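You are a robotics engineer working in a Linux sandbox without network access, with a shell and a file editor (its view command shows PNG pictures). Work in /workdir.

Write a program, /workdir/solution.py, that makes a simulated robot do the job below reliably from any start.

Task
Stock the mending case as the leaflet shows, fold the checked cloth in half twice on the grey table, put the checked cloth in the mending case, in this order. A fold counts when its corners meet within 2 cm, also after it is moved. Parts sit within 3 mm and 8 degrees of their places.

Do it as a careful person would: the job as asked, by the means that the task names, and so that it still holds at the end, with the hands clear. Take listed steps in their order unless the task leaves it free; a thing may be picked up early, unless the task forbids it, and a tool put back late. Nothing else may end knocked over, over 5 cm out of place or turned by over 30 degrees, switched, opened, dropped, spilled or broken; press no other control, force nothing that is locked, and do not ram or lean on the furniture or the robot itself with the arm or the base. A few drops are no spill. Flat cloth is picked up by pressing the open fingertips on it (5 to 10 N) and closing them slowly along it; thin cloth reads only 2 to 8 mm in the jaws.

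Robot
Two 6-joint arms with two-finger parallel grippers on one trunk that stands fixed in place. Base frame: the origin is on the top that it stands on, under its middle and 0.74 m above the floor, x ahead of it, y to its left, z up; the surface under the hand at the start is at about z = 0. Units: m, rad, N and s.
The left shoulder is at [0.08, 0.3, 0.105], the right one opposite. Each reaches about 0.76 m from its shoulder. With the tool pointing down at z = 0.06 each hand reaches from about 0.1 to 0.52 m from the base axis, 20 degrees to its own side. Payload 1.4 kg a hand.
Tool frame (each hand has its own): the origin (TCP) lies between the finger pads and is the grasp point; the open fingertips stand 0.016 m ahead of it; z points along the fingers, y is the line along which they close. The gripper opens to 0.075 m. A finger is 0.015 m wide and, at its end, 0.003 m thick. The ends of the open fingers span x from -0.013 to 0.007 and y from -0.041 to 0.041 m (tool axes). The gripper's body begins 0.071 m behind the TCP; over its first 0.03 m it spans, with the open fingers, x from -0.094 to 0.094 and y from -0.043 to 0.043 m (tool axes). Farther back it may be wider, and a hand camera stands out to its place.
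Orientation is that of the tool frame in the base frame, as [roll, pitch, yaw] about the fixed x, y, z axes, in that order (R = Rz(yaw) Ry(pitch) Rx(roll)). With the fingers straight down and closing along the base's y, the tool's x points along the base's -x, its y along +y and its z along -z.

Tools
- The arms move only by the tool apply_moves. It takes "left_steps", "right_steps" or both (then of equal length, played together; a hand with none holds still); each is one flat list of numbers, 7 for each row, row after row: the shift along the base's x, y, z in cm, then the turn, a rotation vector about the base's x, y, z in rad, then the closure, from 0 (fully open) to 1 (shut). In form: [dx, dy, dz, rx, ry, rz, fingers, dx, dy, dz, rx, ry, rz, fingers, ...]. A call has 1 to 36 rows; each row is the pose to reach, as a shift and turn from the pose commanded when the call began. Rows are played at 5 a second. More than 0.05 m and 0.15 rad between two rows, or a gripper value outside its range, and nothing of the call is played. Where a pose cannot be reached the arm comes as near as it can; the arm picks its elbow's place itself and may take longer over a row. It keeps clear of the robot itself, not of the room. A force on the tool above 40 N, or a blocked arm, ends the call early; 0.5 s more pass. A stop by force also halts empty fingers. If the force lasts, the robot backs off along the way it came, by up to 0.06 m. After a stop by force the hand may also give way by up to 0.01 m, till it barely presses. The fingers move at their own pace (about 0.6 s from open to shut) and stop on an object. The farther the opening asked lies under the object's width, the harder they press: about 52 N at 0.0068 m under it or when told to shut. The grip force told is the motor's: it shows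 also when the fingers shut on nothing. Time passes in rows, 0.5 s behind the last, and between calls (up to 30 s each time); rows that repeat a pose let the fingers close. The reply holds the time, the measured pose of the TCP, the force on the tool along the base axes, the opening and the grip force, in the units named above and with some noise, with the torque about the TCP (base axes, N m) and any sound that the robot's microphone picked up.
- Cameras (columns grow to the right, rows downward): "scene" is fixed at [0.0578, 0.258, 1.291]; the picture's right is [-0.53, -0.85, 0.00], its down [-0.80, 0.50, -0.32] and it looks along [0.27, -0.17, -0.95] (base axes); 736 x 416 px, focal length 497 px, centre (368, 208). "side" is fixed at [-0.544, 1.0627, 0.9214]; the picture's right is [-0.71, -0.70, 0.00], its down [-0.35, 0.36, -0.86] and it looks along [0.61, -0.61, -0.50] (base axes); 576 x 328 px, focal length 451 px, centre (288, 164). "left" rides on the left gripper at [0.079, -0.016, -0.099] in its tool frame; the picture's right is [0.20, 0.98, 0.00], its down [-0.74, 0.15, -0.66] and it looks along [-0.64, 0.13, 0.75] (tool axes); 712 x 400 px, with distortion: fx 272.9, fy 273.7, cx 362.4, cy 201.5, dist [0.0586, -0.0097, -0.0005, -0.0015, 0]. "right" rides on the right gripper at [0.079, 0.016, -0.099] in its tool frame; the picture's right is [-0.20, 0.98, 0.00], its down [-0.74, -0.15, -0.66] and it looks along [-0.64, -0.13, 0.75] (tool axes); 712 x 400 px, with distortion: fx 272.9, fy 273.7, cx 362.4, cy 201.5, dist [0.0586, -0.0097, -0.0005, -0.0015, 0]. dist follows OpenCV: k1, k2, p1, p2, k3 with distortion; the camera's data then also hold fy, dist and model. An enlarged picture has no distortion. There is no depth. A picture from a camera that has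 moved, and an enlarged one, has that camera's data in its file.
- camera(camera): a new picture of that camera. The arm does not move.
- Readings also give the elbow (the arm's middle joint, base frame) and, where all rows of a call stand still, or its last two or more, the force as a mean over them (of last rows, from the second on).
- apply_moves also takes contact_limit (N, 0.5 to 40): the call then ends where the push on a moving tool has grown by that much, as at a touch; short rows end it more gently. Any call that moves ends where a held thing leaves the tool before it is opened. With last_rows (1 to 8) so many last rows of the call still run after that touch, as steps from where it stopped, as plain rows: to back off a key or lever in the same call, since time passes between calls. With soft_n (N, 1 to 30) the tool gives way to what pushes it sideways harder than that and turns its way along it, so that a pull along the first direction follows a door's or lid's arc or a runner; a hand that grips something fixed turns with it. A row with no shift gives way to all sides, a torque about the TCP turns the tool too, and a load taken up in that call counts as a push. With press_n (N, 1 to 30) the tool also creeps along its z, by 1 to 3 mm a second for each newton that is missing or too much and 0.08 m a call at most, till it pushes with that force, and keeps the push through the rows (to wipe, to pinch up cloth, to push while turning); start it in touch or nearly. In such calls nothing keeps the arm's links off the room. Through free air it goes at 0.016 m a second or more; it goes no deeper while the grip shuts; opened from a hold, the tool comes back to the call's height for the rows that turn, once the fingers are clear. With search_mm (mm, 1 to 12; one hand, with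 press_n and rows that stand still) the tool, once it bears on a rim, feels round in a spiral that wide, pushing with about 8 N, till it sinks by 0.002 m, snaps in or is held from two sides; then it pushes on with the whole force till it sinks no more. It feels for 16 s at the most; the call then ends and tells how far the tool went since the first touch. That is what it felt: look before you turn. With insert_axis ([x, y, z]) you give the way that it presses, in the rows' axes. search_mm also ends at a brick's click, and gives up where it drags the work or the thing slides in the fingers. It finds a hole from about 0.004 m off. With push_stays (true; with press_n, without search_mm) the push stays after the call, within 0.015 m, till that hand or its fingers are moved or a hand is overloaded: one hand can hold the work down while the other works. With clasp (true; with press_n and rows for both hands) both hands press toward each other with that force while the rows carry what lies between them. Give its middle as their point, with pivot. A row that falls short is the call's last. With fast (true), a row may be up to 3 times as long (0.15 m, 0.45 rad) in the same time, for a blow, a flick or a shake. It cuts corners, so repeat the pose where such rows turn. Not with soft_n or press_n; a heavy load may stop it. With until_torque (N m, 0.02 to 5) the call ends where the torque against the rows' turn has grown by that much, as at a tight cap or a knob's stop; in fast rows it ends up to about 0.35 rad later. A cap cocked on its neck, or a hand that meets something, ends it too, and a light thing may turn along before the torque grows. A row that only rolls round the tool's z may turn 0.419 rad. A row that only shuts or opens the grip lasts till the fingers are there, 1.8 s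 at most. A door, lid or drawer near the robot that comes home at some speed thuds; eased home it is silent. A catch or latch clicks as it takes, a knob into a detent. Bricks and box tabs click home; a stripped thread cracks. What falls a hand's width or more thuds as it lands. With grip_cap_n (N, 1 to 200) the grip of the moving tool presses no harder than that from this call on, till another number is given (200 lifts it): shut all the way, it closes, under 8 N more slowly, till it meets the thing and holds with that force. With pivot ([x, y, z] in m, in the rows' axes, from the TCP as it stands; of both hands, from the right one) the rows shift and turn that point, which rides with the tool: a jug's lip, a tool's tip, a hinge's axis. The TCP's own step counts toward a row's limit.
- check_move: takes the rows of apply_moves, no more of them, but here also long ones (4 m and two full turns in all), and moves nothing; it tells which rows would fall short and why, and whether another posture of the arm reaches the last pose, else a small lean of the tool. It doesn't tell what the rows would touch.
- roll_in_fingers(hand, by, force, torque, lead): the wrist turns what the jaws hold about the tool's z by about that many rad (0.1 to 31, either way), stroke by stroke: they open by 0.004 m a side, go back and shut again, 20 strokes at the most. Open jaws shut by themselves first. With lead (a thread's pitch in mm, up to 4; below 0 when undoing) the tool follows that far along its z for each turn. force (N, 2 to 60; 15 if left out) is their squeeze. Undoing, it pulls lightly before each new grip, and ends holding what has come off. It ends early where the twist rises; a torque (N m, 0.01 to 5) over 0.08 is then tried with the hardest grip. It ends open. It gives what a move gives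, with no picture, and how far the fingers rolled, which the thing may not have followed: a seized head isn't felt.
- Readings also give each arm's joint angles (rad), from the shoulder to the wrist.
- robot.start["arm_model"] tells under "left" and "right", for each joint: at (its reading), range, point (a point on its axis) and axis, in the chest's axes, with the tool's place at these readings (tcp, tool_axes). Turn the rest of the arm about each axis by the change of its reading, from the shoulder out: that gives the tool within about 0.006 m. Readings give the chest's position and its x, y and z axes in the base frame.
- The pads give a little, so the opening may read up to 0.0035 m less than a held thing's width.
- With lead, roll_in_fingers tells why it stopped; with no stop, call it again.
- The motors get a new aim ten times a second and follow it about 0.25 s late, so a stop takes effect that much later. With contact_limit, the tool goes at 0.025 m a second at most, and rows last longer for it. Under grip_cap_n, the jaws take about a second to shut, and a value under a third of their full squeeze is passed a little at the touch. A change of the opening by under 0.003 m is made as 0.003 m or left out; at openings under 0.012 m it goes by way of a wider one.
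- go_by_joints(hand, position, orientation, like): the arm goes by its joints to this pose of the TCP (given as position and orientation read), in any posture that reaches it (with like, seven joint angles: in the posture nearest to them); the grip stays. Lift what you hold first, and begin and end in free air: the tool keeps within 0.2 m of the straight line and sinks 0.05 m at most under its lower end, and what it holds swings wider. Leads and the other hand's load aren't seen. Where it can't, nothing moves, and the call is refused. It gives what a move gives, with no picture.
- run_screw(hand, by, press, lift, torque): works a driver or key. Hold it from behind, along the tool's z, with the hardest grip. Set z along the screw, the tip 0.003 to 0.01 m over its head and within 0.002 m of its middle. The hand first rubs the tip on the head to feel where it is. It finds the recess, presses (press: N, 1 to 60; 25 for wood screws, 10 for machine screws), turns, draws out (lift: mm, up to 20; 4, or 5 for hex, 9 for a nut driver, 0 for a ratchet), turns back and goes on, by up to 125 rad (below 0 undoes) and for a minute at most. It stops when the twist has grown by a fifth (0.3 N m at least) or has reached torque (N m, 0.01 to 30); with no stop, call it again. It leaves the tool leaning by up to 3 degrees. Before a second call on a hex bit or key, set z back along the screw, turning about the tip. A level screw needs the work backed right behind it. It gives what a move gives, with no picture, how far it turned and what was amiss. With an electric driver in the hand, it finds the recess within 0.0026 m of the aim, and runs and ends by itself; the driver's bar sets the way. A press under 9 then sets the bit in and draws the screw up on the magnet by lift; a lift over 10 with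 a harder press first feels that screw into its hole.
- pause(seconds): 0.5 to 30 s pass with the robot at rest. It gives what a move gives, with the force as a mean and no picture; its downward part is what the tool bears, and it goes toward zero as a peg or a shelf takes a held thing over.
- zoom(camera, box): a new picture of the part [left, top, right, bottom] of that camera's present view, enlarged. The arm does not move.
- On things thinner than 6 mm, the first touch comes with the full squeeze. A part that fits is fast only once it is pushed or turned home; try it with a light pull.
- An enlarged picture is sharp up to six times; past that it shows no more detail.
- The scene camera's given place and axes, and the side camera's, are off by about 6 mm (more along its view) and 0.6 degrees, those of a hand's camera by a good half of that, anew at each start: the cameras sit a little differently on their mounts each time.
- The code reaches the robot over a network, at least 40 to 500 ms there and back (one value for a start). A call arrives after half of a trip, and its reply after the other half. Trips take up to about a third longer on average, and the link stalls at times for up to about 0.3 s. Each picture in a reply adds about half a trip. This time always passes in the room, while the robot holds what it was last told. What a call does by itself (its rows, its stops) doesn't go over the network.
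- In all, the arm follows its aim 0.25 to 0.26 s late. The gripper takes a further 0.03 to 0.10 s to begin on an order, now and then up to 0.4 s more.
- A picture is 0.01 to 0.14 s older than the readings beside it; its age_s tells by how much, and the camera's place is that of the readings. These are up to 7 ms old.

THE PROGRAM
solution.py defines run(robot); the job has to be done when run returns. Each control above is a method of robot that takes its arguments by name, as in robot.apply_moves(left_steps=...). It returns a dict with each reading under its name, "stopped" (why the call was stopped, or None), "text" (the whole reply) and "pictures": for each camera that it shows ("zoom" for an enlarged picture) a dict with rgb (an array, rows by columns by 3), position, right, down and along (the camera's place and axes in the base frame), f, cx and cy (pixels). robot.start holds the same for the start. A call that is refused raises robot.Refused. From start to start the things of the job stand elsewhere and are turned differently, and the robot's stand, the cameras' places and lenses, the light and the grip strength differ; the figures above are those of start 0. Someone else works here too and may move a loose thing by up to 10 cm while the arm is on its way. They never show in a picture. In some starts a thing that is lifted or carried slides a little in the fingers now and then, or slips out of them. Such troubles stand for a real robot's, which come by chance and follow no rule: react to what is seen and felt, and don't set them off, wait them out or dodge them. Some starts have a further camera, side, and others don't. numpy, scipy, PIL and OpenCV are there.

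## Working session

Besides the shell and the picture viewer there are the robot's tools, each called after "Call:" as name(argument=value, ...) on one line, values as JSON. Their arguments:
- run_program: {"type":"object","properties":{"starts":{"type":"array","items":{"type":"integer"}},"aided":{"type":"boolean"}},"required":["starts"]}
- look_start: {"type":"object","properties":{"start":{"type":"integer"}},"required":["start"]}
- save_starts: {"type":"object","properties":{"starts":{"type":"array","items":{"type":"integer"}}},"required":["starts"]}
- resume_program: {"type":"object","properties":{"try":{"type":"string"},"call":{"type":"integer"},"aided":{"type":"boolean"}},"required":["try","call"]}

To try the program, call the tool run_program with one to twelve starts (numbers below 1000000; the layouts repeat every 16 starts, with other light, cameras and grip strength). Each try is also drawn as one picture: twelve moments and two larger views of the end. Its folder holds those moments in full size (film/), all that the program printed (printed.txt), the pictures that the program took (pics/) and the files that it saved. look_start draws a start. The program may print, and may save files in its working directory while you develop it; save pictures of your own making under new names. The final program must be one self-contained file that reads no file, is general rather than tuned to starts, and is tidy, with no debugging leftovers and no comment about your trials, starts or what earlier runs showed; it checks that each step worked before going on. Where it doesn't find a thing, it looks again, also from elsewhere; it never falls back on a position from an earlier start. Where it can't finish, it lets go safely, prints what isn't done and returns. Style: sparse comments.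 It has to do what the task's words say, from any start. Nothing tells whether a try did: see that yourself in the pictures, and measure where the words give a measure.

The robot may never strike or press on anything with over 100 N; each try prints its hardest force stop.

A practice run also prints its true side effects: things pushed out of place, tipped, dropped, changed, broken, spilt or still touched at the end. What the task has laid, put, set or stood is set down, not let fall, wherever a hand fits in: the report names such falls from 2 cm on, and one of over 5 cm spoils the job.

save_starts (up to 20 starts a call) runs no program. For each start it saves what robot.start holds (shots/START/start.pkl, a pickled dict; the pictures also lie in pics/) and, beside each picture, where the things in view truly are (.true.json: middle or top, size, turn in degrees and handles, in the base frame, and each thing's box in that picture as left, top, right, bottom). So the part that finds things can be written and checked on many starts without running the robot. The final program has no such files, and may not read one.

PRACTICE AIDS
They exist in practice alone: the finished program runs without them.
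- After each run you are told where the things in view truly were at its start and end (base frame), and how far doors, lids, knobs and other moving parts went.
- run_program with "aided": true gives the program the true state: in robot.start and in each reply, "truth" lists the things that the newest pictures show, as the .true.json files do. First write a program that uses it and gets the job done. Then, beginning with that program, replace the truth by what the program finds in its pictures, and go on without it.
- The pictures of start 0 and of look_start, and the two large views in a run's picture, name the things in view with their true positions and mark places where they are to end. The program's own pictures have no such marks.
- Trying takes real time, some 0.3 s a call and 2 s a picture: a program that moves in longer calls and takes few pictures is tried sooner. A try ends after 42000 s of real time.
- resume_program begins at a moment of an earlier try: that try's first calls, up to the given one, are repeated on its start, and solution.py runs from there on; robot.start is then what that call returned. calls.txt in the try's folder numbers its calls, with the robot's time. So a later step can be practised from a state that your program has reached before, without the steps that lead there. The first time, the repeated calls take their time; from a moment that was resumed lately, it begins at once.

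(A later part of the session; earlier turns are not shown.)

```bash
cd /workdir && cat src/7_cloth.py src/dev_hooks.py; cat cg lg ed.py lp.py wv.py
```

```text
# -------------------------------------------------------- seeing the cloth

LAYER = .00105


def cloth_evidence(views, points):
    """Above zero where the views show blue at the points, below zero where they show none."""
    pixels = [view.project(points + 2 * LAYER * Z) for view in views]
    return sum((lookup(view.blueness, spots) - .2) * view.shows(spots) / view.eye[2] for view, spots in zip(views, pixels))


class Sheet:
    """The rectangle round the cloth, and the share of it that the cloth fills."""

    def __init__(self, frame, size, filled=1.):
        self.frame, self.size, self.filled = frame, np.array(size), filled
    def __repr__(self): return f'sheet {np.round(place(self.frame)[:2] * 1000)} {heading(self.frame[:3, 0]):.2f} {np.round(self.size * 1000)} {self.filled:.2f}'  #D

    def points(self, spare=0.):
        return apply(self.frame, grid(*[np.linspace(-half, half, 12) for half in self.size / 2 + spare], [0]))

    def edges(self):
        """For each edge: a frame in its middle with x inward, and the cloth's length and width from there."""
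        return [(self.frame @ pose(0 * Z, rot(i * PI / 2 * Z)) @ pose(-self.size[i % 2] / 2 * X), *np.roll(self.size, i))
                for i in range(4)]


def find_sheet(views, room):
    step = .0015
    along_x, along_y = span(TABLE_HALF[0], step), span(TABLE_HALF[1], step)
    points = apply(room.table, grid(along_x, along_y, [0])).reshape(len(along_x), -1, 3)
    blue = (cloth_evidence(views, points) > 0).astype(np.uint8)
    blue[blue > 0] = body_distance(points[blue > 0] + .01 * Z) > .01
    blue = cv2.morphologyEx(blue, cv2.MORPH_OPEN, np.ones((3, 3)))
    blue = cv2.morphologyEx(blue, cv2.MORPH_CLOSE, cv2.getStructuringElement(cv2.MORPH_ELLIPSE, (31, 31)))
    _, labels, stats, _ = cv2.connectedComponentsWithStats(blue)
    areas = np.r_[0, stats[1:, cv2.CC_STAT_AREA]] * step ** 2
    if areas.max() < .004:
        return None
    middle, size, degrees = cv2.minAreaRect(points[labels == areas.argmax(), :2].astype(np.float32))
    return Sheet(planar(np.array([*middle, np.radians(degrees)])), size, areas.max() / np.prod(size))


def edge_offset(views, edge, reach=.025):
    """How far inward from this frame the cloth begins; None if it doesn't begin near."""
    across, along = span(reach + .008, .0005), span(.021, .001)
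    profile = cloth_evidence(views, apply(edge, grid(across, along, [0]))).reshape(len(across), -1).sum(1)
    offset = across[np.cumsum(profile).argmin()]
    return offset if abs(offset) < reach and profile[across > offset].sum() > 0 else None


def fit_end(views, edge, width, depth, reach=.06):
    """The frame of the cloth's end near this edge, from no more than depth of it; None if it isn't there."""
    step, count = .001, 800
    local = grid(np.arange(-reach, depth, .0015), span(width / 2 + reach, .0015), [0])
    evidence = cloth_evidence(views, apply(edge, local))
    fits = []
    for turn in span(.35, .014):
        cells = np.floor((local @ rot(turn * Z))[:, :2] / step + count / 2).astype(int)
        sums = np.bincount(cells @ [count, 1], evidence, count ** 2).reshape(count, count)
        sums = sums[::-1].cumsum(0)[::-1].cumsum(1)
        inside = sums[:, round(width / step):] - sums[:, :-round(width / step)]
        x, y = (np.array(np.unravel_index(inside.argmax(), inside.shape)) - count / 2) * step
        fits.append((inside.max(), edge @ pose(0 * Z, rot(turn * Z)) @ pose([x, y + step + width / 2, 0])))
    merit, found = max(fits, key=lambda fit: fit[0])
    dev('end fit', merit / max(evidence.clip(0).sum(), 1), (evidence > 0).sum(), level=2)  #D
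    return found if (evidence > 0).sum() > 300 and merit > .6 * evidence.clip(0).sum() else None


# ----------------------------------------------------------------- folding

GATHER = {1: .03, 2: .032, 4: .03}
PRESS = 9
STRIP_PLACE = .31
TUNE = dict(tilt=0., height=.01, short=0., spread=.002, apex=.165)  #D


class Folder:
    """Folds the cloth and lays it in the case."""

    def __init__(self, rig):
        self.rig, self.room, self.sheet = rig, rig.room, None
        self.failures = 0

    def survey(self):
        """See all of the cloth, with a hand camera too where the scene camera's sight is blocked."""
        rig = self.rig
        area = self.sheet.points(.04) if self.sheet else self.room.free_spots(.05)
        views = []
        for attempt in range(5):
            if attempt < 2:
                for arm in rig.arms:
                    arm.stand_aside(area)
                views = [rig.look(area + .3 * (area - area.mean(0)))]
            else:
                views.append(self.look_closer(area[cloth_evidence(views, area) == 0] if self.sheet else area))
            self.sheet = find_sheet(views, self.room)
            area = self.sheet.points(.015) if self.sheet else self.room.free_spots(.05)
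            if self.sheet and (cloth_evidence(views, area) == 0).mean() <= .02 * attempt:
                dev_cloth(self.sheet)  #D
                return self.sheet
        raise Trouble('the cloth was not found')

    def look_closer(self, points):
        arm = self.rig.left if points[:, 1].mean() > 0 else self.rig.right
        tools = arm.viewpoints(points.mean(0), (.26, .42), 800, .03)
        tools = tools[tools[:, 2, 3] > .11]
        arm.go_to_any(tools[np.argsort(.01 * arm.effort(tools) - arm.sees(tools, points).mean(1))])
        return arm.look()

    def pinch_pose(self, arm, spot, facing):
        """The most upright tool pose that closes along the spot's x, and its cost."""
        leans = span(.7, .1)
        tools = at_tip(place(spot), hand_down(heading(spot[:3, 0]) + facing * PI / 2 + 0 * leans, leans))
        room = np.min([arm.clearance(each, .04, alone=True)
                       for each in (shifted(tools, .01 * Z), backed(tools, .04))], 0)
        strain = np.maximum(-.62 - np.nan_to_num(backward(arm.root, tools)[:, 2]), 0)
        costs = abs(leans) + 10 * strain + 60 * np.maximum(.012 - room, 0) + 50 * ((room < .002) | ~arm.reaches(tools, .06))
        return tools[costs.argmin()], costs.min()

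    def plan_fold(self, edge, length, offsets, outlook):
        """Cost, pinches and far edge of the best fold in which the hands hold the edge at these offsets."""
        plans = []
        starts = {(arm, facing): self.pinch_pose(arm, edge @ pose([.015, y, 0]), facing)
                  for arm, y in offsets.items() for facing in (1, -1)}
        for drag in np.arange(0, .17, .02):
            far = edge @ pose((length - drag) * X)
            ends = {(arm, facing): self.pinch_pose(arm, far @ pose([-.02, offsets[arm], 0]), facing)
                    for arm, facing in starts if starts[arm, facing][1] < 50}
            prospect = 2 * drag + outlook(far @ pose(-length / 2 * X))
            for keys in product(*[[key for key in ends if key[0] is arm] for arm in offsets]):
                cost = prospect + sum(starts[key][1] + ends[key][1] for key in keys)
                if len(keys) == 2:
                    joints = [backward(key[0].root, np.array([starts[key][0], ends[key][0]])) for key in keys]
                    between = np.nan_to_num(keys[0][0].apart(*joints)).min()
                    cost += 20 * max(.03 - between, 0) + 50 * (between < .005)
                plans.append((cost, {key[0]: (starts[key][0], ends[key][0]) for key in keys}, far))
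        return min(plans, key=lambda plan: plan[0], default=(np.inf, {}, edge))

    def pinch(self, tools, edge, width, layers):
        """Gather the edge between one fingertip on the cloth and one beside it.

        Returns how far along the edge from its middle each hand holds it.
        """
        rig, inward = self.rig, edge[:3, 0]
        gather = GATHER[layers] + .003 * min(self.failures, 3)
        opening = gather + .002 + .003 * layers
        for arm, tool in tools.items():
            arm.set_opening(opening)
            arm.travel(backed(tool, .04))
        views = {arm: arm.look() for arm in tools}
        edge = fit_end([*views.values(), rig.look(self.sheet.points(.04))], edge, width, .07)
        for arm, tool in tools.items():
            offset = edge_offset([views[arm]], pose(tip(tool) - .015 * inward, rot(heading(inward) * Z)))
            dev('edge offset', offset)  #D
            if offset is None or edge is None:
                raise Trouble('the cloth has been moved')
            tools[arm] = swung(shifted(tool, (offset - .015 + gather - opening / 2) * inward),
                               (.01 + .02 * layers) * np.cross(inward, Z))
            arm.settle(shifted(tools[arm], (.004 + .003 * layers) * Z))
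        rig.play({arm: ([arm.pressing(tool, PRESS * share) for share in (0, .3, .6, 1, 1)], None)
                  for arm, tool in tools.items()})
        openings = np.r_[np.linspace(opening, .012, 10)[1:], np.zeros(8)]
        for _ in range(4):
            shifts = np.outer(opening - np.maximum(openings, .012), inward) / 2
            try:
                rig.play({arm: ([arm.pressing(shifted(tool, shift), PRESS) for shift in shifts], openings)
                          for arm, tool in tools.items()}, grip_cap_n=200)
                break
            except Stopped as stop:
                # A ridge of cloth that gives way between the fingers is reported as a lost hold.
                if 'left the tool' not in str(stop):
                    raise
                openings = openings[openings < max(arm.gap for arm in tools)]
        rig.play({arm: ([shifted(tool, shifts[-1] + height * (Z + .4 * inward)) for height in (0, .008, .016, .024, .024)], 0)
                  for arm, tool in tools.items()})
        dev('GAP', *[arm.gap * 1000 for arm in tools])  #D
        if min(arm.gap for arm in tools) < (2.4 if layers == 2 else 1.3) * LAYER:
            raise Trouble('the fingers did not catch the cloth')
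        return {arm: apply(inverse(edge), tip(tool))[1] for arm, tool in tools.items()}, gather

    def let_go(self, arms, onward):
        """Open with the rear finger at rest, then stroke the pinched hem open with it."""
        openings = np.linspace(0, .03, 6)[1:]
        self.rig.play({arm: (shifted(arm.goal, np.outer(openings / 2, onward)), openings) for arm in arms})
        self.rig.carry({arm: [shifted(arm.goal, .025 * onward + height * Z) for height in (.012, .06)] for arm in arms}, .008)

    def fold(self, layers, choices, outlook):
        rig = self.rig
        plans = [(*self.plan_fold(edge, length, offsets, outlook), edge, length, width, extra)
                 for edge, length, width, offsets, extra in choices]
        cost, hands, far, edge, length, width, _ = min(plans, key=lambda plan: plan[0] + plan[-1])
        dev('PLAN', cost, *[f'{arm.side[0]} {np.round(tip(np.array(tools))[:, :2], 2).tolist()}' for arm, tools in hands.items()])  #D
        if cost > 50:
            raise Trouble('the cloth is out of reach')
        offsets, gather = self.pinch({arm: start for arm, (start, _) in hands.items()}, edge, width, layers)

        def above(far, back, height, share):
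            """The hands over the cloth, short of its far edge and partly turned to their last poses."""
            return {arm: at_tip(apply(far, [-back, offsets[arm] * (1 + TUNE['spread'] / .125), height]),
                                far @ inverse(edge) @ nudged(start, np.r_[0 * Z, share * rotvec(end @ inverse(start))]))
                    for arm, (start, end) in hands.items()}

        def go(*stops):
            rig.carry({arm: [stop[arm] for stop in stops] for arm in hands})

        go(above(far, .65 * length, .5 * length, .1), above(far, .45 * length, .39 * length, .4), above(far, .1, .08, .8))
        views = [arm.look() for arm in hands] + [rig.look(self.sheet.points(.04))]
        turned = pose(0 * Z, rot(PI * Z))
        seen = fit_end(views, far @ turned, width, .065)
        if seen is None:
            raise Trouble('the far edge of the cloth is not seen')
        dev('far edge', place(inverse(far) @ seen) * 1000, heading((inverse(far) @ seen @ turned)[:3, 0]), apply(seen, [[0, width / 2, 0], [0, -width / 2, 0]]).ravel() * 1000); dev_cloth('near')  #D
        far = seen @ turned
        last = above(far, gather + TUNE['short'], TUNE['height'] + .002 * layers, 1)
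        last = {arm: swung(tool, TUNE['tilt'] * far[:3, 1]) for arm, tool in last.items()}  #D
        go(above(far, gather + .02, .035, 1), last)
        [arm.look() for arm in hands]; dev_cloth('down'); dev('tips', *[tip(arm.tool) * 1000 for arm in hands])  #D
        self.let_go(hands, far[:3, 0])
        self.sheet = Sheet(far @ pose(-length / 4 * X), [length / 2, width])

    def first_fold(self):
        """Both hands bring the near edge to the far one or the far to the near."""
        choices = []
        for edge, length, width in self.sheet.edges():
            for inset in (.03, .04, .06, .08) if abs(edge[0, 0]) > .6 else ():
                leftward = np.sign(edge[1, 1]) * (width / 2 - inset)
                offsets = {self.rig.left: leftward, self.rig.right: -np.sign(leftward) * (width / 2 - min(inset, .04))}
                choices.append((edge, length, width, offsets, 10 * abs(inset - .04)))
        self.fold(1, choices, lambda crease: 30 * abs(apply(crease, .085 * X)[0] - STRIP_PLACE))

    def second_fold(self):
        """One hand folds the strip away from the case, so that the closed edge faces the case."""
        tray = apply(self.room.case, TRAY_MIDDLE)
        edge, length, width = min(self.sheet.edges(), key=lambda each: norm(place(each[0]) - tray) - 5 * each[1])
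        self.fold(2, [(edge, length, width, {arm: 0}, 0) for arm in self.rig.arms],
                  lambda crease: min(5, *(self.pinch_pose(self.rig.right, crease @ pose(.025 * X), facing)[1]
                                          for facing in (1, -1))))

    def stow(self):
        """Draw the folded cloth over the case's side wall by its closed edge."""
        rig, arm = self.rig, self.rig.right
        tray = self.room.case @ pose(TRAY_MIDDLE, rot(PI / 2 * Z))
        edge, length, width = max(self.sheet.edges(), key=lambda each: each[0][:3, 0] @ tray[:3, 0])
        goal = tray @ pose([GATHER[4] - length / 2, 0, .015])
        (start, _), (end, _) = min(([self.pinch_pose(arm, spot, facing) for spot in (edge @ pose(.015 * X), goal)]
                                    for facing in (1, -1)), key=lambda pair: pair[0][1] + pair[1][1])
        offsets, _ = self.pinch({arm: start}, edge, width, 4)
        end = shifted(end, offsets[arm] * tray[:3, 1])
        way = [shifted(end, back * tray[:3, 0] + height * Z) for back, height in ((.2, .09), (.13, .08), (.025, .035), (0, 0))]
        rig.carry({arm: [shifted(arm.goal, .03 * (Z - edge[:3, 0])), *way]})
        arm.look(); dev_cloth('laid')  #D
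        arm.set_opening(.035, 5)
        rig.carry({arm: [shifted(arm.goal, .06 * Z)]})
        self.sheet = Sheet(tray, [length, width])


import pickle, time, sys, traceback
np.set_printoptions(precision=4, suppress=True, linewidth=250)
D = dict(n=0, clock=0, truth=[], log=None, views=None, nv=0, all={})
def dev(*a, level=1):
    if D['log'] is None: D['log'] = open('log.txt', 'w')
    def f(x):
        if isinstance(x, (np.ndarray, float, np.floating)): return np.round(np.asarray(x, float), 1 if np.nanmax(np.abs(x), initial=0) > 3.2 else 4)
        return x
    if level <= 2: print(f"{D['n']} {D['clock']:.0f}s", ' ' * (level - 1) * 3, *map(f, a), file=D['log'], flush=True)
def keep(view, camera):
    if D['views'] is None: D['views'] = open('views.pkl', 'wb')
    rig = camera.rig; arm = getattr(rig, camera.name) if camera.name != 'scene' else None
    who = [f.name for f in traceback.extract_stack()[-7:-2] if f.name not in ('look', 'take')]
    view.number = D['nv']; D['nv'] += 1
    pickle.dump(dict(n=D['n'], camera=camera.name, focal=view.focal, centre=view.centre, frame=view.frame, cast=view.cast, screens=view.screens, truth=D['truth'], who=who,
                     case=rig.room.case, table=rig.room.table, leaflet=rig.room.leaflet, tool=arm and arm.tool, mount=arm and arm.mount, gap=arm and arm.gap, read=arm and arm.read_joints(),
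                     held=arm and arm.held and (arm.held.name, arm.held.foot, arm.held.axis), parts=[(p.name, p.foot, p.axis, p.known) for p in rig.room.parts]), D['views']); D['views'].flush()
    dev('view', view.number, camera.name, who[-1], level=2)
def note_call(rig, control, arguments, reply):
    D['n'] += 1; D['clock'] = reply.get('clock', D['clock'])
    if control in ('zoom', 'camera'): D['truth'] = reply.get('truth', [])
    if control == 'apply_moves':
        extra = [l for l in reply['text'].split('\n') if not l.startswith(('left_', 'right_', 'clock', 'chest', 'truth')) and 'joints allow' not in l]
        opts = {k: v for k, v in arguments.items() if 'steps' not in k}
        for h in ('left', 'right'):
            if h + '_steps' in arguments:
                dev('move', h[0], len(arguments[h + '_steps']) // 7, opts or '', place(getattr(rig, h).tool) * 1000, 'F', reply[h + '_contact_force'], 'gap', reply[h + '_finger_gap'], reply[h + '_finger_force'], *extra, level=1 if extra and not opts else 2)
def save_state(obj, rig, tag):
    robot, rig.robot = rig.robot, None
    def plain(o, memo={}):
        return o
    class P(pickle.Pickler):
        def persistent_id(self, o):
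            return o.__name__ if isinstance(o, type) and globals().get(o.__name__) is o and o.__module__ == Rig.__module__ else None
    with open(f'state_{tag}.pkl', 'wb') as f: P(f).dump(obj)
    rig.robot = robot; dev('STATE', tag)
def load_state(data):
    import io
    class U(pickle.Unpickler):
        def persistent_load(self, name): return globals()[name]
    return U(io.BytesIO(data)).load()
def resume(robot):
    st = load_state(STATE); rig = getattr(st, 'rig', st); rig.robot = robot; rig.call('pause', seconds=.5)
    for a in rig.arms:
        a.opening = a.gap if a.read('finger_force') < 3 else 0
        if norm(place(a.aim) - place(a.read_pose)) > .012: a.retake_aim()
    return st, rig
def dev_cloth(tag):
    for c in D['truth']:
        if c['name'] == 'checked cloth':
            C = np.array(c['own_corners']) * 1000; d = np.sort(norm(C[:, None] - C)[np.triu_indices(4, 1)]); d = d[d < 120]
            show = lambda v: ','.join(str(int(round(x))) for x in v)
            if len(d) == 2:
                text = ' '.join(f'{i}{j}:{show(C[j, :2] - C[i, :2])} z{show(C[[i, j], 2])}' for i in range(4) for j in range(i + 1, 4) if norm(C[i] - C[j]) < 120)
            elif len(d) == 6: text = f'@{show(C[:, :2].mean(0))} ' + ' '.join(show(x - flat(C.mean(0))) for x in C)
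            else: text = ' '.join(map(show, C))
            dev('cloth', tag, '|', text, '| max', int(d.max(initial=0)), c['top_z'], c['lies_open'])
#!/bin/bash
for d in $(ls -d runs/$1_start* | sort -t t -k3 -n); do echo "== ${d##*start}"; W=${W:-230} ./lg ${d#runs/} "${2:-.}" | grep -Ev "STATE|check|calibrated|table|edge off|max 0 0.002" | sed 's/^[0-9]* [0-9]*s //; s/^cloth //'; done
#!/bin/bash
# lg RUN [pattern] : level-1 log lines
grep -v "^[0-9]* [0-9]*s     " /workdir/runs/$1/log.txt | tr -s ' ' | sed 's/\[ /[/g' | grep -E "${2:-.}" | cut -c1-${W:-200}
def sub(f,a,b,n=1):
    p='/workdir/src/'+f; s=open(p).read(); assert s.count(a)>=1,(f,a[:60]); assert n==0 or s.count(a)==n,(f,a[:60],s.count(a)); open(p,'w').write(s.replace(a,b))
def between(f,a,b,new):
    """replace from a up to (not including) b; b=None: to the end"""
    p='/workdir/src/'+f; s=open(p).read(); assert s.count(a)==1,(f,a,s.count(a)); i=s.index(a); j=len(s) if b is None else s.index(b,i+1); open(p,'w').write(s[:i]+new+s[j:])
"""lp.py RUN cols width lo hi [camera] : montage of pictures by file number"""
import glob,sys,json,cv2
from mont import mont
ims=[]
for d in sys.argv[1].split(','):
  for f in sorted(glob.glob(f'/workdir/runs/{d}/pics/*_zoom.png'),key=lambda f:(f.split('/')[-3],int(f.split('/')[-1].split('_')[0]))):
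    ims.append(f)
by={}
for f in ims: by.setdefault(f.split('/')[-3],[]).append(f)
out=[]
for k,fs in sorted(by.items(),key=lambda kv:int(kv[0].split('start')[1])):
    for a in sys.argv[4:]:
        sel=eval(f'fs[{a}]'); 
        for f in ([sel] if isinstance(sel,str) else sel):
            im=cv2.imread(f); cv2.putText(im,k.split('start')[1]+f':{fs.index(f)-len(fs)}',(3,24),0,.8,(0,255,255),2); out.append(im)
mont(out,'v/a.png',int(sys.argv[2]),int(sys.argv[3]))
"""wv.py RUNGLOB cols width expr : montage of views; expr over who (last caller), cam, k (index among matches of same who), N"""
from devlib import *
ims=[]
for d in sorted(glob.glob(f'/workdir/runs/{sys.argv[1]}'),key=lambda d:int(d.split('start')[1])):
    cnt={}
    for m in runviews(d.split('/')[-1]):
        who=[w for w in m['who'] if not w.startswith('<')][-1]; cam=m['camera']; k=cnt[who]=cnt.get(who,-1)+1; n=m['n']
        if eval(sys.argv[4]):
            im=cv2.imread(m['file']); h,w=im.shape[:2]
            if sys.argv[5:] and cam!='scene': im=im[:int(h*.7),int(w*.15):int(w*.85)].copy()
            cv2.putText(im,f"{d.split('start')[1]} {n} {who}",(3,20),0,.7,(0,255,255),2); ims.append(im)
mont(ims,'v/a.png',int(sys.argv[2]),int(sys.argv[3])); print(len(ims))
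```

```bash
cd /workdir && python3 -c "
import json,glob
t=json.load(open(glob.glob('shots/13/pics/*scene.true.json')[0]))
t=t if isinstance(t,list) else t.get('things',t)
for c in t:
    if 'cloth' in c['name']: print(c)
"; ./cg 034 | head -120; cat devlib.py
```

```text
{'name': 'checked cloth', 'centre': [0.334, 0.066, 0.001], 'corners': [[0.168, 0.244, 0.002], [0.159, -0.089, 0.001], [0.491, -0.105, 0.001], [0.5, 0.229, 0.001]], 'top_z': 0.002, 'own_corners': [[0.168, 0.244, 0.002], [0.159, -0.089, 0.001], [0.491, -0.105, 0.001], [0.5, 0.229, 0.001]], 'lies_open': 1.0, 'box': [219, 202, 406, 390]}
== 13
GAP 2.8 2.8
down | 03:37,-6 z14,1 12:37,-10 z13,1 | max 40 0.025 0.52
open | 03:49,-2 z7,1 12:53,-8 z5,1 | max 53 0.02 0.51
smooth | 03:3,-2 z16,1 12:0,-13 z17,1 | max 20 0.017 0.52
sheet [327. 64.] 0.06 [168. 335.] 0.94 | 03:3,-2 z16,1 12:0,-13 z17,1 | max 20 0.017 0.52
GAP 3.2
down | @383,230 12,10,13 -13,-13,4 -6,-4,28 7,8,1 | max 35 0.038 0.26
open | @380,241 12,9,13 -12,-14,4 -6,-1,21 6,7,1 | max 34 0.036 0.26
smooth | @381,236 10,18,11 -3,2,5 -11,-36,37 3,16,1 | max 63 0.037 0.27
stroke | @366,231 10,21,9 -6,3,4 -4,-41,25 2,18,1 | max 65 0.033 0.27
sheet [309. 149.] 0.15 [171. 167.] 0.93 | @366,231 10,21,9 -6,3,4 -4,-41,25 2,18,1 | max 65 0.033 0.27
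sheet [395. -31.] 0.02 [171. 168.] 0.93 | @460,44 12,19,9 -6,3,4 -9,-40,25 4,17,1 | max 64 0.033 0.26
GAP 3.4
laid | @452,-203 6,11,11 8,-10,10 -11,-10,17 -3,10,6 | max 27 0.041 0.24
sheet [389. -293.] 0.05 [167. 172.] 0.93 | @452,-202 6,10,12 8,-10,10 -11,-10,17 -3,9,6 | max 26 0.033 0.26
== 29
GAP 2.3 2.6
down | 03:38,1 z2,11 12:38,5 z1,9 | max 39 0.024 0.49
open | 03:34,-3 z2,16 12:49,6 z1,5 | max 49 0.021 0.49
smooth | 03:12,-1 z2,13 12:-5,8 z1,13 | max 16 0.016 0.52
sheet [315. 88.] 1.55 [336. 170.] 0.94 | 03:12,-1 z2,13 12:-5,8 z1,13 | max 16 0.016 0.52
GAP 3.5
down | @238,225 -6,15,2 10,-38,43 -10,9,37 6,14,11 | max 68 0.043 0.24
open | @231,240 -1,7,2 0,-17,39 -11,5,24 11,6,10 | max 44 0.039 0.25
smooth | @242,220 -11,24,1 22,-73,5 -10,26,2 0,23,10 | max 104 0.035 0.26
stroke | @229,224 -13,26,1 29,-78,5 -12,26,2 -3,26,9 | max 111 0.035 0.27
sheet [298. 183.] 0.01 [173. 170.] 0.93 | @229,224 -13,26,1 29,-78,5 -12,26,2 -3,26,9 | max 111 0.035 0.27
sheet [393. -16.] 0.01 [174. 170.] 0.92 | @326,26 -14,25,1 30,-76,5 -13,26,2 -4,25,9 | max 110 0.034 0.27
GAP 3.4
laid | @296,-208 -3,3,7 5,-8,24 -9,2,6 6,3,12 | max 24 0.047 0.25
sheet [375. -270.] 0.06 [175. 167.] 0.91 | @296,-208 -3,4,8 5,-8,23 -9,2,6 6,2,12 | max 23 0.038 0.26
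== 45
GAP 2.2 2.2
down | 03:35,1 z15,1 12:40,-14 z15,1 | max 44 0.027 0.51
open | 03:49,2 z25,1 12:47,-5 z4,1 | max 54 0.025 0.5
smooth | 03:-19,5 z1,1 12:-4,-10 z16,1 | max 19 0.017 0.51
sheet [306. 70.] 0.03 [172. 342.] 0.91 | 03:-19,5 z1,1 12:-4,-10 z16,1 | max 19 0.017 0.51
GAP 1.9
CRASH ~~~~~~~^^^^^^^^^^^^^^^^^^^^^^^^^ File "solution.py", line 1770, in pinch raise Trouble('the fingers did not catch the cloth') <run_path>.Trouble: the fingers did not catch the cloth 
== 61
GAP 2.7 2.4
down | 03:45,-3 z2,12 12:41,7 z1,14 | max 46 0.025 0.49
open | 03:30,-3 z2,17 12:57,5 z1,6 | max 57 0.019 0.5
smooth | 03:15,-2 z2,12 12:0,9 z1,15 | max 18 0.016 0.52
sheet [313. 75.] 1.51 [337. 169.] 0.94 | 03:15,-2 z2,12 12:0,9 z1,15 | max 18 0.016 0.52
GAP 3.9
down | @254,221 -6,14,2 10,-38,38 -10,9,32 7,14,11 | max 65 0.051 0.26
open | @248,239 -2,1,2 0,-4,24 -6,2,2 10,2,7 | max 23 0.03 0.27
smooth | @251,222 -10,20,1 16,-58,16 -9,18,5 2,20,8 | max 82 0.03 0.26
stroke | @232,243 -2,1,2 -1,-2,11 -7,0,1 9,2,5 | max 16 0.03 0.27
sheet [300. 173.] 0.03 [178. 170.] 0.91 | @232,243 -2,1,2 -1,-2,11 -7,0,1 9,2,5 | max 16 0.03 0.27
sheet [381. -17.] 1.56 [170. 179.] 0.91 | @316,57 -4,1,2 8,-3,9 -10,0,1 6,2,5 | max 19 0.03 0.28
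GAP 7.5
laid | @306,-194 -3,6,7 -2,-14,16 -6,0,8 10,8,13 | max 24 0.041 0.26
sheet [375. -273.] 1.54 [171. 175.] 0.91 | @306,-194 -2,6,7 -2,-13,16 -6,0,8 10,7,13 | max 23 0.034 0.27
== 77
GAP 2.6 2.6
down | 03:38,-6 z14,1 12:36,-11 z18,1 | max 41 0.024 0.52
open | 03:54,-6 z8,1 12:59,-12 z8,1 | max 60 0.019 0.51
smooth | 03:-1,-4 z14,1 12:-10,-17 z13,1 | max 23 0.016 0.52
sheet [327. 82.] 0.07 [170. 337.] 0.95 | 03:-1,-4 z14,1 12:-10,-17 z13,1 | max 23 0.016 0.52
GAP 2.9
down | @389,232 8,9,7 6,-6,11 -13,-8,21 0,4,1 | max 30 0.037 0.27
open | @386,239 8,9,6 6,-6,12 -14,-6,18 0,4,1 | max 29 0.032 0.27
smooth | @387,227 9,20,6 5,4,10 -14,-38,28 0,14,1 | max 66 0.032 0.27
stroke | @374,222 5,21,6 11,7,8 -14,-44,24 -3,15,1 | max 70 0.031 0.27
sheet [314. 154.] 0.15 [177. 170.] 0.91 | @374,222 5,21,6 11,7,8 -14,-44,24 -3,15,1 | max 70 0.031 0.27
sheet [392. -17.] 0.01 [176. 169.] 0.92 | @462,44 8,19,6 11,4,8 -19,-37,30 -1,14,1 | max 66 0.031 0.28
GAP 2.6
laid | @458,-208 8,13,12 10,-11,12 -15,-14,19 -2,11,6 | max 36 0.051 0.25
sheet [392. -279.] 0.00 [170. 174.] 0.93 | @458,-208 8,13,12 10,-11,12 -16,-12,19 -2,11,6 | max 34 0.033 0.27
== 93
GAP 2.5 2.7
down | 03:40,0 z2,12 12:37,8 z1,10 | max 41 0.024 0.49
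open | 03:37,-3 z2,16 12:50,8 z1,5 | max 50 0.017 0.49
smooth | 03:15,1 z2,12 12:-6,11 z1,13 | max 18 0.016 0.51
sheet [318. 88.] 1.56 [342. 173.] 0.93 | 03:15,1 z2,12 12:-6,11 z1,13 | max 18 0.016 0.51
GAP 3.4
down | @268,222 -30,16,2 -22,7,14 70,-41,4 -16,17,11 | max 115 0.048 0.25
open | @268,228 -30,16,2 -22,4,8 70,-39,3 -18,18,8 | max 115 0.03 0.26
smooth | @266,218 -30,19,2 -26,-2,9 72,-36,3 -16,20,10 | max 115 0.024 0.27
stroke | @250,216 -29,16,2 -29,-6,7 76,-28,5 -17,18,9 | max 113 0.024 0.27
sheet [308. 170.] 0.15 [179. 174.] 0.89 | @250,216 -29,16,2 -29,-6,7 76,-28,5 -17,18,9 | max 113 0.024 0.27
sheet [387. -8.] 1.56 [173. 181.] 0.90 | @338,46 -26,20,2 -30,-2,7 70,-40,5 -14,21,9 | max 113 0.023 0.27
GAP 3.4
laid | @324,-229 -29,17,7 -31,-2,9 76,-31,8 -17,17,12 | max 115 0.047 0.23
sheet [387. -282.] 0.09 [174. 176.] 0.89 | @324,-229 -29,18,7 -31,-6,10 76,-30,8 -17,17,13 | max 115 0.029 0.25
== 109
case likeness 0.9214
GAP 2.7 2.2
down | 03:35,-5 z13,1 12:35,-15 z16,1 | max 40 0.028 0.52
open | 03:69,3 z16,1 12:49,-10 z4,1 | max 70 0.018 0.51
smooth | 03:67,0 z7,1 12:-4,-17 z15,1 | max 67 0.021 0.51
sheet [328. 81.] 1.54 [334. 165.] 0.95 | 03:67,0 z7,1 12:-4,-17 z15,1 | max 67 0.021 0.51
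GAP 2.7
down | @379,214 -33,14,9 0,-16,17 0,-14,56 33,17,1 | max 71 0.056 0.26
open | @384,230 -38,8,4 -4,-18,11 14,0,28 26,10,1 | max 64 0.031 0.26
smooth | @390,229 -28,9,16 -2,-16,6 11,0,21 19,7,1 | max 49 0.026 0.26
stroke | @433,248 -26,12,12 -4,-14,4 14,-3,21 15,5,1 | max 43 0.024 0.26
sheet [370. 184.] 1.45 [171. 174.] 0.91 | @433,248 -26,12,12 -4,-14,4 14,-3,21 15,5,1 | max 43 0.024 0.26
sheet [389. -24.] 0.00 [172. 169.] 0.92 | @444,50 -28,8,12 -2,-14,3 15,-1,22 14,7,1 | max 45 0.025 0.26
GAP 3.0
laid | @441,-206 -13,6,37 3,-8,8 2,-6,26 9,8,6 | max 38 0.046 0.23
sheet [379. -286.] 0.06 [166. 170.] 0.92 | @441,-205 -13,6,37 3,-8,8 2,-5,25 9,7,6 | max 38 0.037 0.25
== 125
case likeness 0.8546
GAP 2.2 2.6
down | 03:46,-3 z2,11 12:38,7 z1,10 | max 46 0.023 0.49
open | 03:26,-3 z2,16 12:59,9 z1,5 | max 59 0.026 0.5
smooth | 03:15,0 z2,14 12:-3,9 z1,16 | max 19 0.016 0.52
sheet [320. 84.] 1.55 [341. 173.] 0.93 | 03:15,0 z2,14 12:-3,9 z1,16 | max 19 0.016 0.52
GAP 3.0
down | @256,218 -16,20,2 34,-54,30 -18,14,11 0,20,14 | max 93 0.03 0.26
open | @254,222 -14,23,2 38,-59,9 -22,12,1 -2,24,10 | max 97 0.028 0.27
smooth | @250,214 -15,27,2 29,-63,5 -13,10,3 0,27,13 | max 100 0.029 0.27
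stroke | @197,233 -18,25,2 36,-60,5 -15,8,3 -3,27,13 | max 100 0.025 0.27
sheet [267. 192.] 0.09 [180. 172.] 0.91 | @197,233 -18,25,2 36,-60,5 -15,8,3 -3,27,13 | max 100 0.025 0.27
sheet [387. -7.] 1.56 [174. 180.] 0.91 | @320,40 -16,27,2 30,-65,5 -14,10,3 0,27,13 | max 102 0.024 0.27
GAP 4.1
import glob,pickle,json,sys,time
from mont import mont
def dev(*a,level=1,**k):
    if level<=VERB: print(*[np.round(x,4) if isinstance(x,(np.ndarray,float,np.floating)) else x for x in a])
VERB=1
for f in sorted(glob.glob('/workdir/src/[0-9]*.py')): exec(compile(open(f).read(),f,'exec'))
np.set_printoptions(precision=4,suppress=True,linewidth=200)
def picframe(p): return pose(p['position'],Rotation.from_matrix(np.array([p['right'],p['down'],p['along']]).T).as_matrix())
def shot(i,name='scene'):
    p=pickle.load(open(f'/workdir/shots/{i}/start.pkl','rb'))['pictures'][name]; rgb=p['rgb']
    if 'dist' in p:
        K=np.array([[p['f'],0,p['cx']-.5],[0,p['fy'],p['cy']-.5],[0,0,1]]); K2=K.copy(); K2[1,1]=p['f']; rgb=cv2.undistort(rgb,K,p['dist'],None,K2)
    return View(rgb,p['f'],(p['cx'],p['cy']),picframe(p),tint(grey_of(rgb))-TABLE_TINT)
def truth(i):
    T={}
    for j in range(i%16,36,16):
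      for f in glob.glob(f'/workdir/shots/{j}/pics/*.true.json'):
        for t in json.load(open(f))['things']: T[(t['name'],tuple(t.get('centre',t.get('top'))))]=t
    return list(T.values())
def bgr(v): return np.ascontiguousarray(v.rgb[...,::-1].astype(np.uint8))
def dots(im,uv,col=(0,255,0),r=0):
    for u,v in uv.reshape(-1,2):
        if 0<=u<im.shape[1]-1 and 0<=v<im.shape[0]-1: cv2.circle(im,(int(round(u)),int(round(v))),r,col,-1)
    return im
def truecase(i):
    tr=[t for t in truth(i) if t['name']=='mending case' and 'top' in t][0]['top']; return pose([tr[0]-.18,tr[1],0])
def trueparts(i):
    T=[t for t in json.load(open(f'/workdir/v/parts.json'))[str(i%16)].items()]
    return {k:np.array(v+[0.]) for k,v in T}
def fingers_in_camera(gap,mount=CAMERA):
    return [apply(inverse(mount),[[x,s*(gap/2+t),z] for x,z in FINGER for t in (0,finger_thickness(z))]) for s in (1,-1)]
def picview(f,cast=None,gap=.075):
    p=json.load(open(f[:-4]+'.json')); rgb=cv2.imread(f)[...,::-1]
    if 'dist' in p:
        K=np.array([[p['f'],0,p['cx']-.5],[0,p['fy'],p['cy']-.5],[0,0,1]]); K2=K.copy(); K2[1,1]=p['f']; rgb=cv2.undistort(rgb,K,np.array(p['dist']),None,K2)
    return View(rgb,p['f'],(p['cx'],p['cy']),picframe(p),tint(grey_of(rgb))-TABLE_TINT if cast is None else cast,fingers_in_camera(gap) if gap is not None else ())

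def runviews(run):
    """views of a run: list of dicts with .view loaded lazily"""
    d=glob.glob(f'/workdir/runs/{run}')[0]; out=[]
    with open(d+'/views.pkl','rb') as f:
        while True:
            try: out.append(pickle.load(f))
            except EOFError: break
    fs=sorted(glob.glob(d+'/pics/*_zoom.png'),key=lambda f:int(f.split('/')[-1].split('_')[0]))
    if len(fs)!=len(out): print('pictures',len(fs),'views',len(out))
    for m,f in zip(out[::-1],fs[::-1]): m['file']=f
    return out
def load(m): return View(cv2.imread(m['file'])[...,::-1],m['focal'],m['centre'],m['frame'],m['cast'],m['screens'])
def state(f):
    import io
    class U(pickle.Unpickler):
        def persistent_load(self, name): return globals()[name]
    return U(open('/workdir/runs/'+f,'rb')).load()
```

```bash
cd /workdir
cat src/3_room.py | sed -n 1,130p | grep -n -E "^[A-Z_]+ =|def |class " ; cat > t33.py <<'E'
from devlib import *
rig=state('034_start29/state_fold1.pkl').rig
print(place(rig.room.table),TABLE_HALF,place(rig.room.leaflet))
for lean in (.8,.95):
  for arm,ys in ((rig.left,(.1,.2,.3,.36)),(rig.right,(-.2,-.1,0,.06))):
    for y in ys:
      for facing in (1,-1):
        xs=np.arange(.2,.62,.02)
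        T=at_tip(np.c_[xs,0*xs+y,0*xs+.008],rot(-lean*Y)@hand_down(facing*PI/2))
        c=arm.clearance(T,.01,alone=True)
        print(lean,arm.side,y,facing,''.join('#' if v>.003 else '+' if v>-.5 else '.' for v in c), round(c.max(),3))
for i in range(16):
    print(i,[np.round(t.get('centre',t.get('top')),2).tolist() for t in truth(i) if 'leaflet' in t['name']][:1],end=' ')
E
python3 t33.py; ./cg 032 | grep -E "==|sheet" | awk 'NR<=45' | cut -c1-130; cat x/c7.py
```

```text
5:def box_distance(points, low, high):
10:def rod_distance(points, foot, axis, radius, length):
18:def body_distance(points):
26:def self_clearance(side, joints, balls):
38:def case_distance(points):
52:TABLE_HALF = np.array([.4, .6, 0])
53:LEAFLET = np.array([[0, .21, 0], [0, -.21, 0], [.098, -.21, .285], [.098, .21, .285]])
56:def best_fitting(merit, *stages):
66:def find_table(view):
69:    def merit(frames):
76:def find_leaflet(view):
83:    def merit(frames):
92:class Room:
95:    def __init__(self):
99:    def on_table(self, points, margin=0.):
102:    def far_distance(self, points):
113:    def distance(self, points, without=None):
122:    def in_sight(self, part, eyes):
127:    def free_spots(self, step):
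[ 0.3   -0.062  0.   ] [0.4 0.6 0. ] [0.546 0.064 0.   ]
0.8 left 0.1 1 .............#####+++ 0.007
0.8 left 0.1 -1 ##################+++ 0.007
0.8 left 0.2 1 .....############++++ 0.007
0.8 left 0.2 -1 +################++++ 0.007
0.8 left 0.3 1 ++...################ 0.007
0.8 left 0.3 -1 ++++##############+++ 0.007
0.8 left 0.36 1 ++################### 0.007
0.8 left 0.36 -1 .....##############++ 0.007
0.8 right -0.2 1 +++++++++++++++++++#+ 0.006
0.8 right -0.2 -1 .....++++++++++++++## 0.007
0.8 right -0.1 1 +#################+++ 0.007
0.8 right -0.1 -1 ..........+++++++++++ 0.001
0.8 right 0 1 ##################+++ 0.007
0.8 right 0 -1 .................#+++ 0.007
0.8 right 0.06 1 ##################+++ 0.007
0.8 right 0.06 -1 ..................... -1.0
0.95 left 0.1 1 ............######+++ 0.006
0.95 left 0.1 -1 +#################+++ 0.006
0.95 left 0.2 1 .......##########++++ 0.006
0.95 left 0.2 -1 ++###############++++ 0.006
0.95 left 0.3 1 ........############# 0.006
0.95 left 0.3 -1 +.......##########+++ 0.006
0.95 left 0.36 1 +++...############### 0.006
0.95 left 0.36 -1 ........############+ 0.006
0.95 right -0.2 1 +++++++++++++++++++++ -0.003
0.95 right -0.2 -1 ........+++++++++++++ -0.003
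0.95 right -0.1 1 ++################+++ 0.006
0.95 right -0.1 -1 .........++++++++++++ -0.004
0.95 right 0 1 +#################+++ 0.006
0.95 right 0 -1 ...............###+++ 0.006
0.95 right 0.06 1 ##################+++ 0.006
0.95 right 0.06 -1 ...................++ -0.032
0 [[0.65, 0.2, 0.14]] 1 [[0.61, 0.01, 0.14]] 2 [[0.61, -0.02, 0.14]] 3 [[0.61, 0.01, 0.14]] 4 [[0.61, -0.08, 0.14]] 5 [[0.66, 0.3, 0.14]] 6 [[0.67, 0.25, 0.14]] 7 [[0.61, -0.08, 0.14]] 8 [[0.61, 0.16, 0.14]] 9 [[0.66, 0.07, 0.14]] 10 [[0.67, 0.09, 0.14]] 11 [[0.61, -0.04, 0.14]] 12 [[0.66, 0.2, 0.14]] 13 [[0.61, 0.06, 0.14]] 14 [[0.67, 0.28, 0.14]] 15 [[0.66, 0.2, 0.14]] == 13
sheet [335. 48.] 1.49 [334. 168.] 0.93 | 03:48,-4 z17,1 12:-2,-11 z8,1 | max 50 0.022 0.51
sheet [346. 136.] 0.01 [170. 157.] 0.90 | @408,198 0,30,4 -7,-4,43 -3,-52,17 10,26,1 | max 83 0.043 0.25
== 29
sheet [309. 79.] 0.05 [171. 335.] 0.92 | 03:-5,4 z15,1 12:-2,-10 z5,1 | max 15 0.016 0.51
sheet [306. 171.] 0.16 [169. 177.] 0.88 | @365,240 11,10,6 -9,14,12 -1,-34,34 0,10,1 | max 55 0.041 0.26
sheet [367. -272.] 0.05 [167. 170.] 0.89 | @437,-200 10,3,11 -6,5,8 -2,-14,13 -3,5,6 | max 20 0.046 0.26
== 45
== 61
sheet [347. 83.] 1.53 [337. 168.] 0.88 | 03:-25,18 z1,1 12:-12,-10 z21,1 | max 30 0.023 0.47
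sheet [352. 164.] 1.48 [166. 189.] 0.87 | @422,230 40,-6,1 -16,2,3 -18,-8,35 -6,10,1 | max 68 0.035 0.26
== 77
sheet [312. 82.] 0.04 [168. 335.] 0.94 | 03:-11,2 z12,1 12:0,-6 z14,1 | max 15 0.017 0.51
sheet [318. 207.] 0.15 [175. 168.] 0.91 | @373,287 13,9,4 -1,0,9 -9,-16,27 -3,7,1 | max 40 0.031 0.27
== 93
sheet [330. 74.] 0.01 [169. 344.] 0.93 | 03:7,-3 z2,6 12:-2,4 z1,9 | max 9 0.016 0.52
sheet [328. 160.] 0.02 [171. 172.] 0.93 | @249,224 -6,3,2 0,-9,15 5,5,3 1,0,3 | max 19 0.033 0.26
def run(robot):
  try:
    f,rig=resume(robot); say(rig,'before'); arm=rig.left; c=place(f.sheet.frame); y0=heading(arm.outward(c))
    T=lambda a: at_tip(c,hand_down(y0+a))
    arm.set_opening(OPEN); arm.travel(shifted(T(-.8),.06*Z)); arm.settle(shifted(T(-.8),.012*Z))
    arm.follow([arm.pressing(T(-.8),F) for F in (0,2,3,3)]); arm.look()
    for lo,hi in ((-.8,0),(0,.8),(.8,0),(0,-.8)):
        arm.follow([arm.pressing(T(a),3) for a in np.r_[np.linspace(lo,hi,12),hi]]); arm.look(); dev_cloth('turn')
    arm.glide(shifted(T(-.8),.06*Z)); f.survey()
  except Exception: dev('CRASH',traceback.format_exc()[-400:])
```

```bash
cd /workdir && cat > x/erase.py <<'E'
E=dict(lean=.9,top_lean=1.2,height=.13,open=.022,low=.0055,deep=.002,drop=.006)
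def tc3(rig): rig.look(); return mine(rig,corners())
def slide2(f,by):
    rig=f.rig; c=place(f.sheet.frame); T={rig.left:at_tip(c+.11*Y,hand_down(-.3)),rig.right:at_tip(c-.11*Y,hand_down(.3))}
    for a,t in T.items(): a.set_opening(.03); a.travel(shifted(t,.05*Z))
    rig.carry({a:[shifted(t,.01*Z)] for a,t in T.items()})
    rig.play({a:([a.pressing(t,0),a.pressing(t,2)]+[a.pressing(x,3) for x in [t]+line(t,shifted(t,by),.01)+[shifted(t,by)]],None) for a,t in T.items()})
    rig.carry({a:[shifted(t,by+.06*Z)] for a,t in T.items()}); f.sheet.frame=shifted(f.sheet.frame,by)
def erase(f,pairs,onward,facing):
    rig=f.rig; C=tc3(rig); dev_cloth('before'); axis=np.cross(Z,onward); mid=place(f.sheet.frame); o=E['open']
    def M(a,lean): return rot(lean*axis)@hand_down(heading(onward)+facing[a]*PI/2)
    up=lambda a,l: rot(l*axis)@-onward
    side={a:.010*axis*np.sign((mid-C[p[0]])@axis) for a,p in pairs.items()}
    G={}
    for a,(i,j) in pairs.items():
        rise=np.clip(C[i][2]-.002,0,.0145); hinge=flat(C[i])-np.sqrt(.0155**2-rise**2)*onward
        G[a]=hinge+side[a]-E['deep']*onward+E['low']*Z
    T=lambda a,p,o,l=E['lean']: at_tip(p+o/2*up(a,l),M(a,l))
    for a in pairs:
        a.set_opening(o); a.travel(T(a,G[a]+.03*onward+.03*Z,o)); a.settle(T(a,G[a]+.018*onward,o)); a.look()
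    rig.carry({a:[T(a,G[a],o)] for a in pairs},.004); [a.look() for a in pairs]; dev_cloth('under')
    ops=np.r_[np.linspace(o,.012,4),0,0,0,0,0]
    rig.play({a:([T(a,G[a],x) for x in ops],ops) for a in pairs},grip_cap_n=200); [a.look() for a in pairs]; dev_cloth('shut'); dev('GAP',*[a.gap*1000 for a in pairs])
    h=E['height']
    rig.carry({a:[T(a,G[a]-.015*onward+.04*Z,0),T(a,G[a]-.65*h*onward+h*Z,0,E['top_lean'])] for a in pairs}); [a.look() for a in pairs]; C=tc3(rig); dev_cloth('top')
    held={a:apply(inverse(a.tool),C[p[0]]) for a,p in pairs.items()}; dev('held',*[x*1000 for x in held.values()])
    end={}
    for a,(i,j) in pairs.items():
        t=T(a,E['drop']*Z,0); length=TIP-held[a][2]; lateral=(t[:3,:3]@(held[a]*X))@axis
        end[a]=shifted(t,flat(C[j])-length*onward-lateral*axis)
    rig.carry({a:[shifted(t,-.015*onward+.04*Z),t] for a,t in end.items()}); [a.look() for a in pairs]; dev_cloth('down')
    ops=np.linspace(0,.014,4)[1:]
    rig.play({a:([shifted(t,x/2*up(a,E['lean'])) for x in ops],ops) for a,t in end.items()})
    rig.carry({a:[shifted(a.goal,.025*onward),shifted(a.goal,.04*onward+.04*Z)] for a in pairs},.005); [a.look() for a in pairs]; dev_cloth('erased')
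E
cat > x/c9.py <<'E'

def run(robot):
  try:
    n,rig=ready(robot); i=n//16; P.update(dir=-1,inset=.02); E.update(top_lean=(.9,1.25)[i%2],height=(.13,.08)[i//2%2]); f=Folder(rig)
    f.survey(); fold1(f); slide2(f,.07*X); save_state(f,rig,'fold1')
    e=min(f.sheet.edges(),key=lambda e:e[0][0,0])[0]
    erase(f,f.pairs,e[:3,0],{rig.left:1,rig.right:-1}); f.survey(); save_state(f,rig,'erased')
  except Exception: dev('CRASH',traceback.format_exc()[-300:].replace('\n',' '))
E
python3 bx.py x/peek.py x/flip.py x/erase.py x/c9.py
```

```text
2040 lines
```

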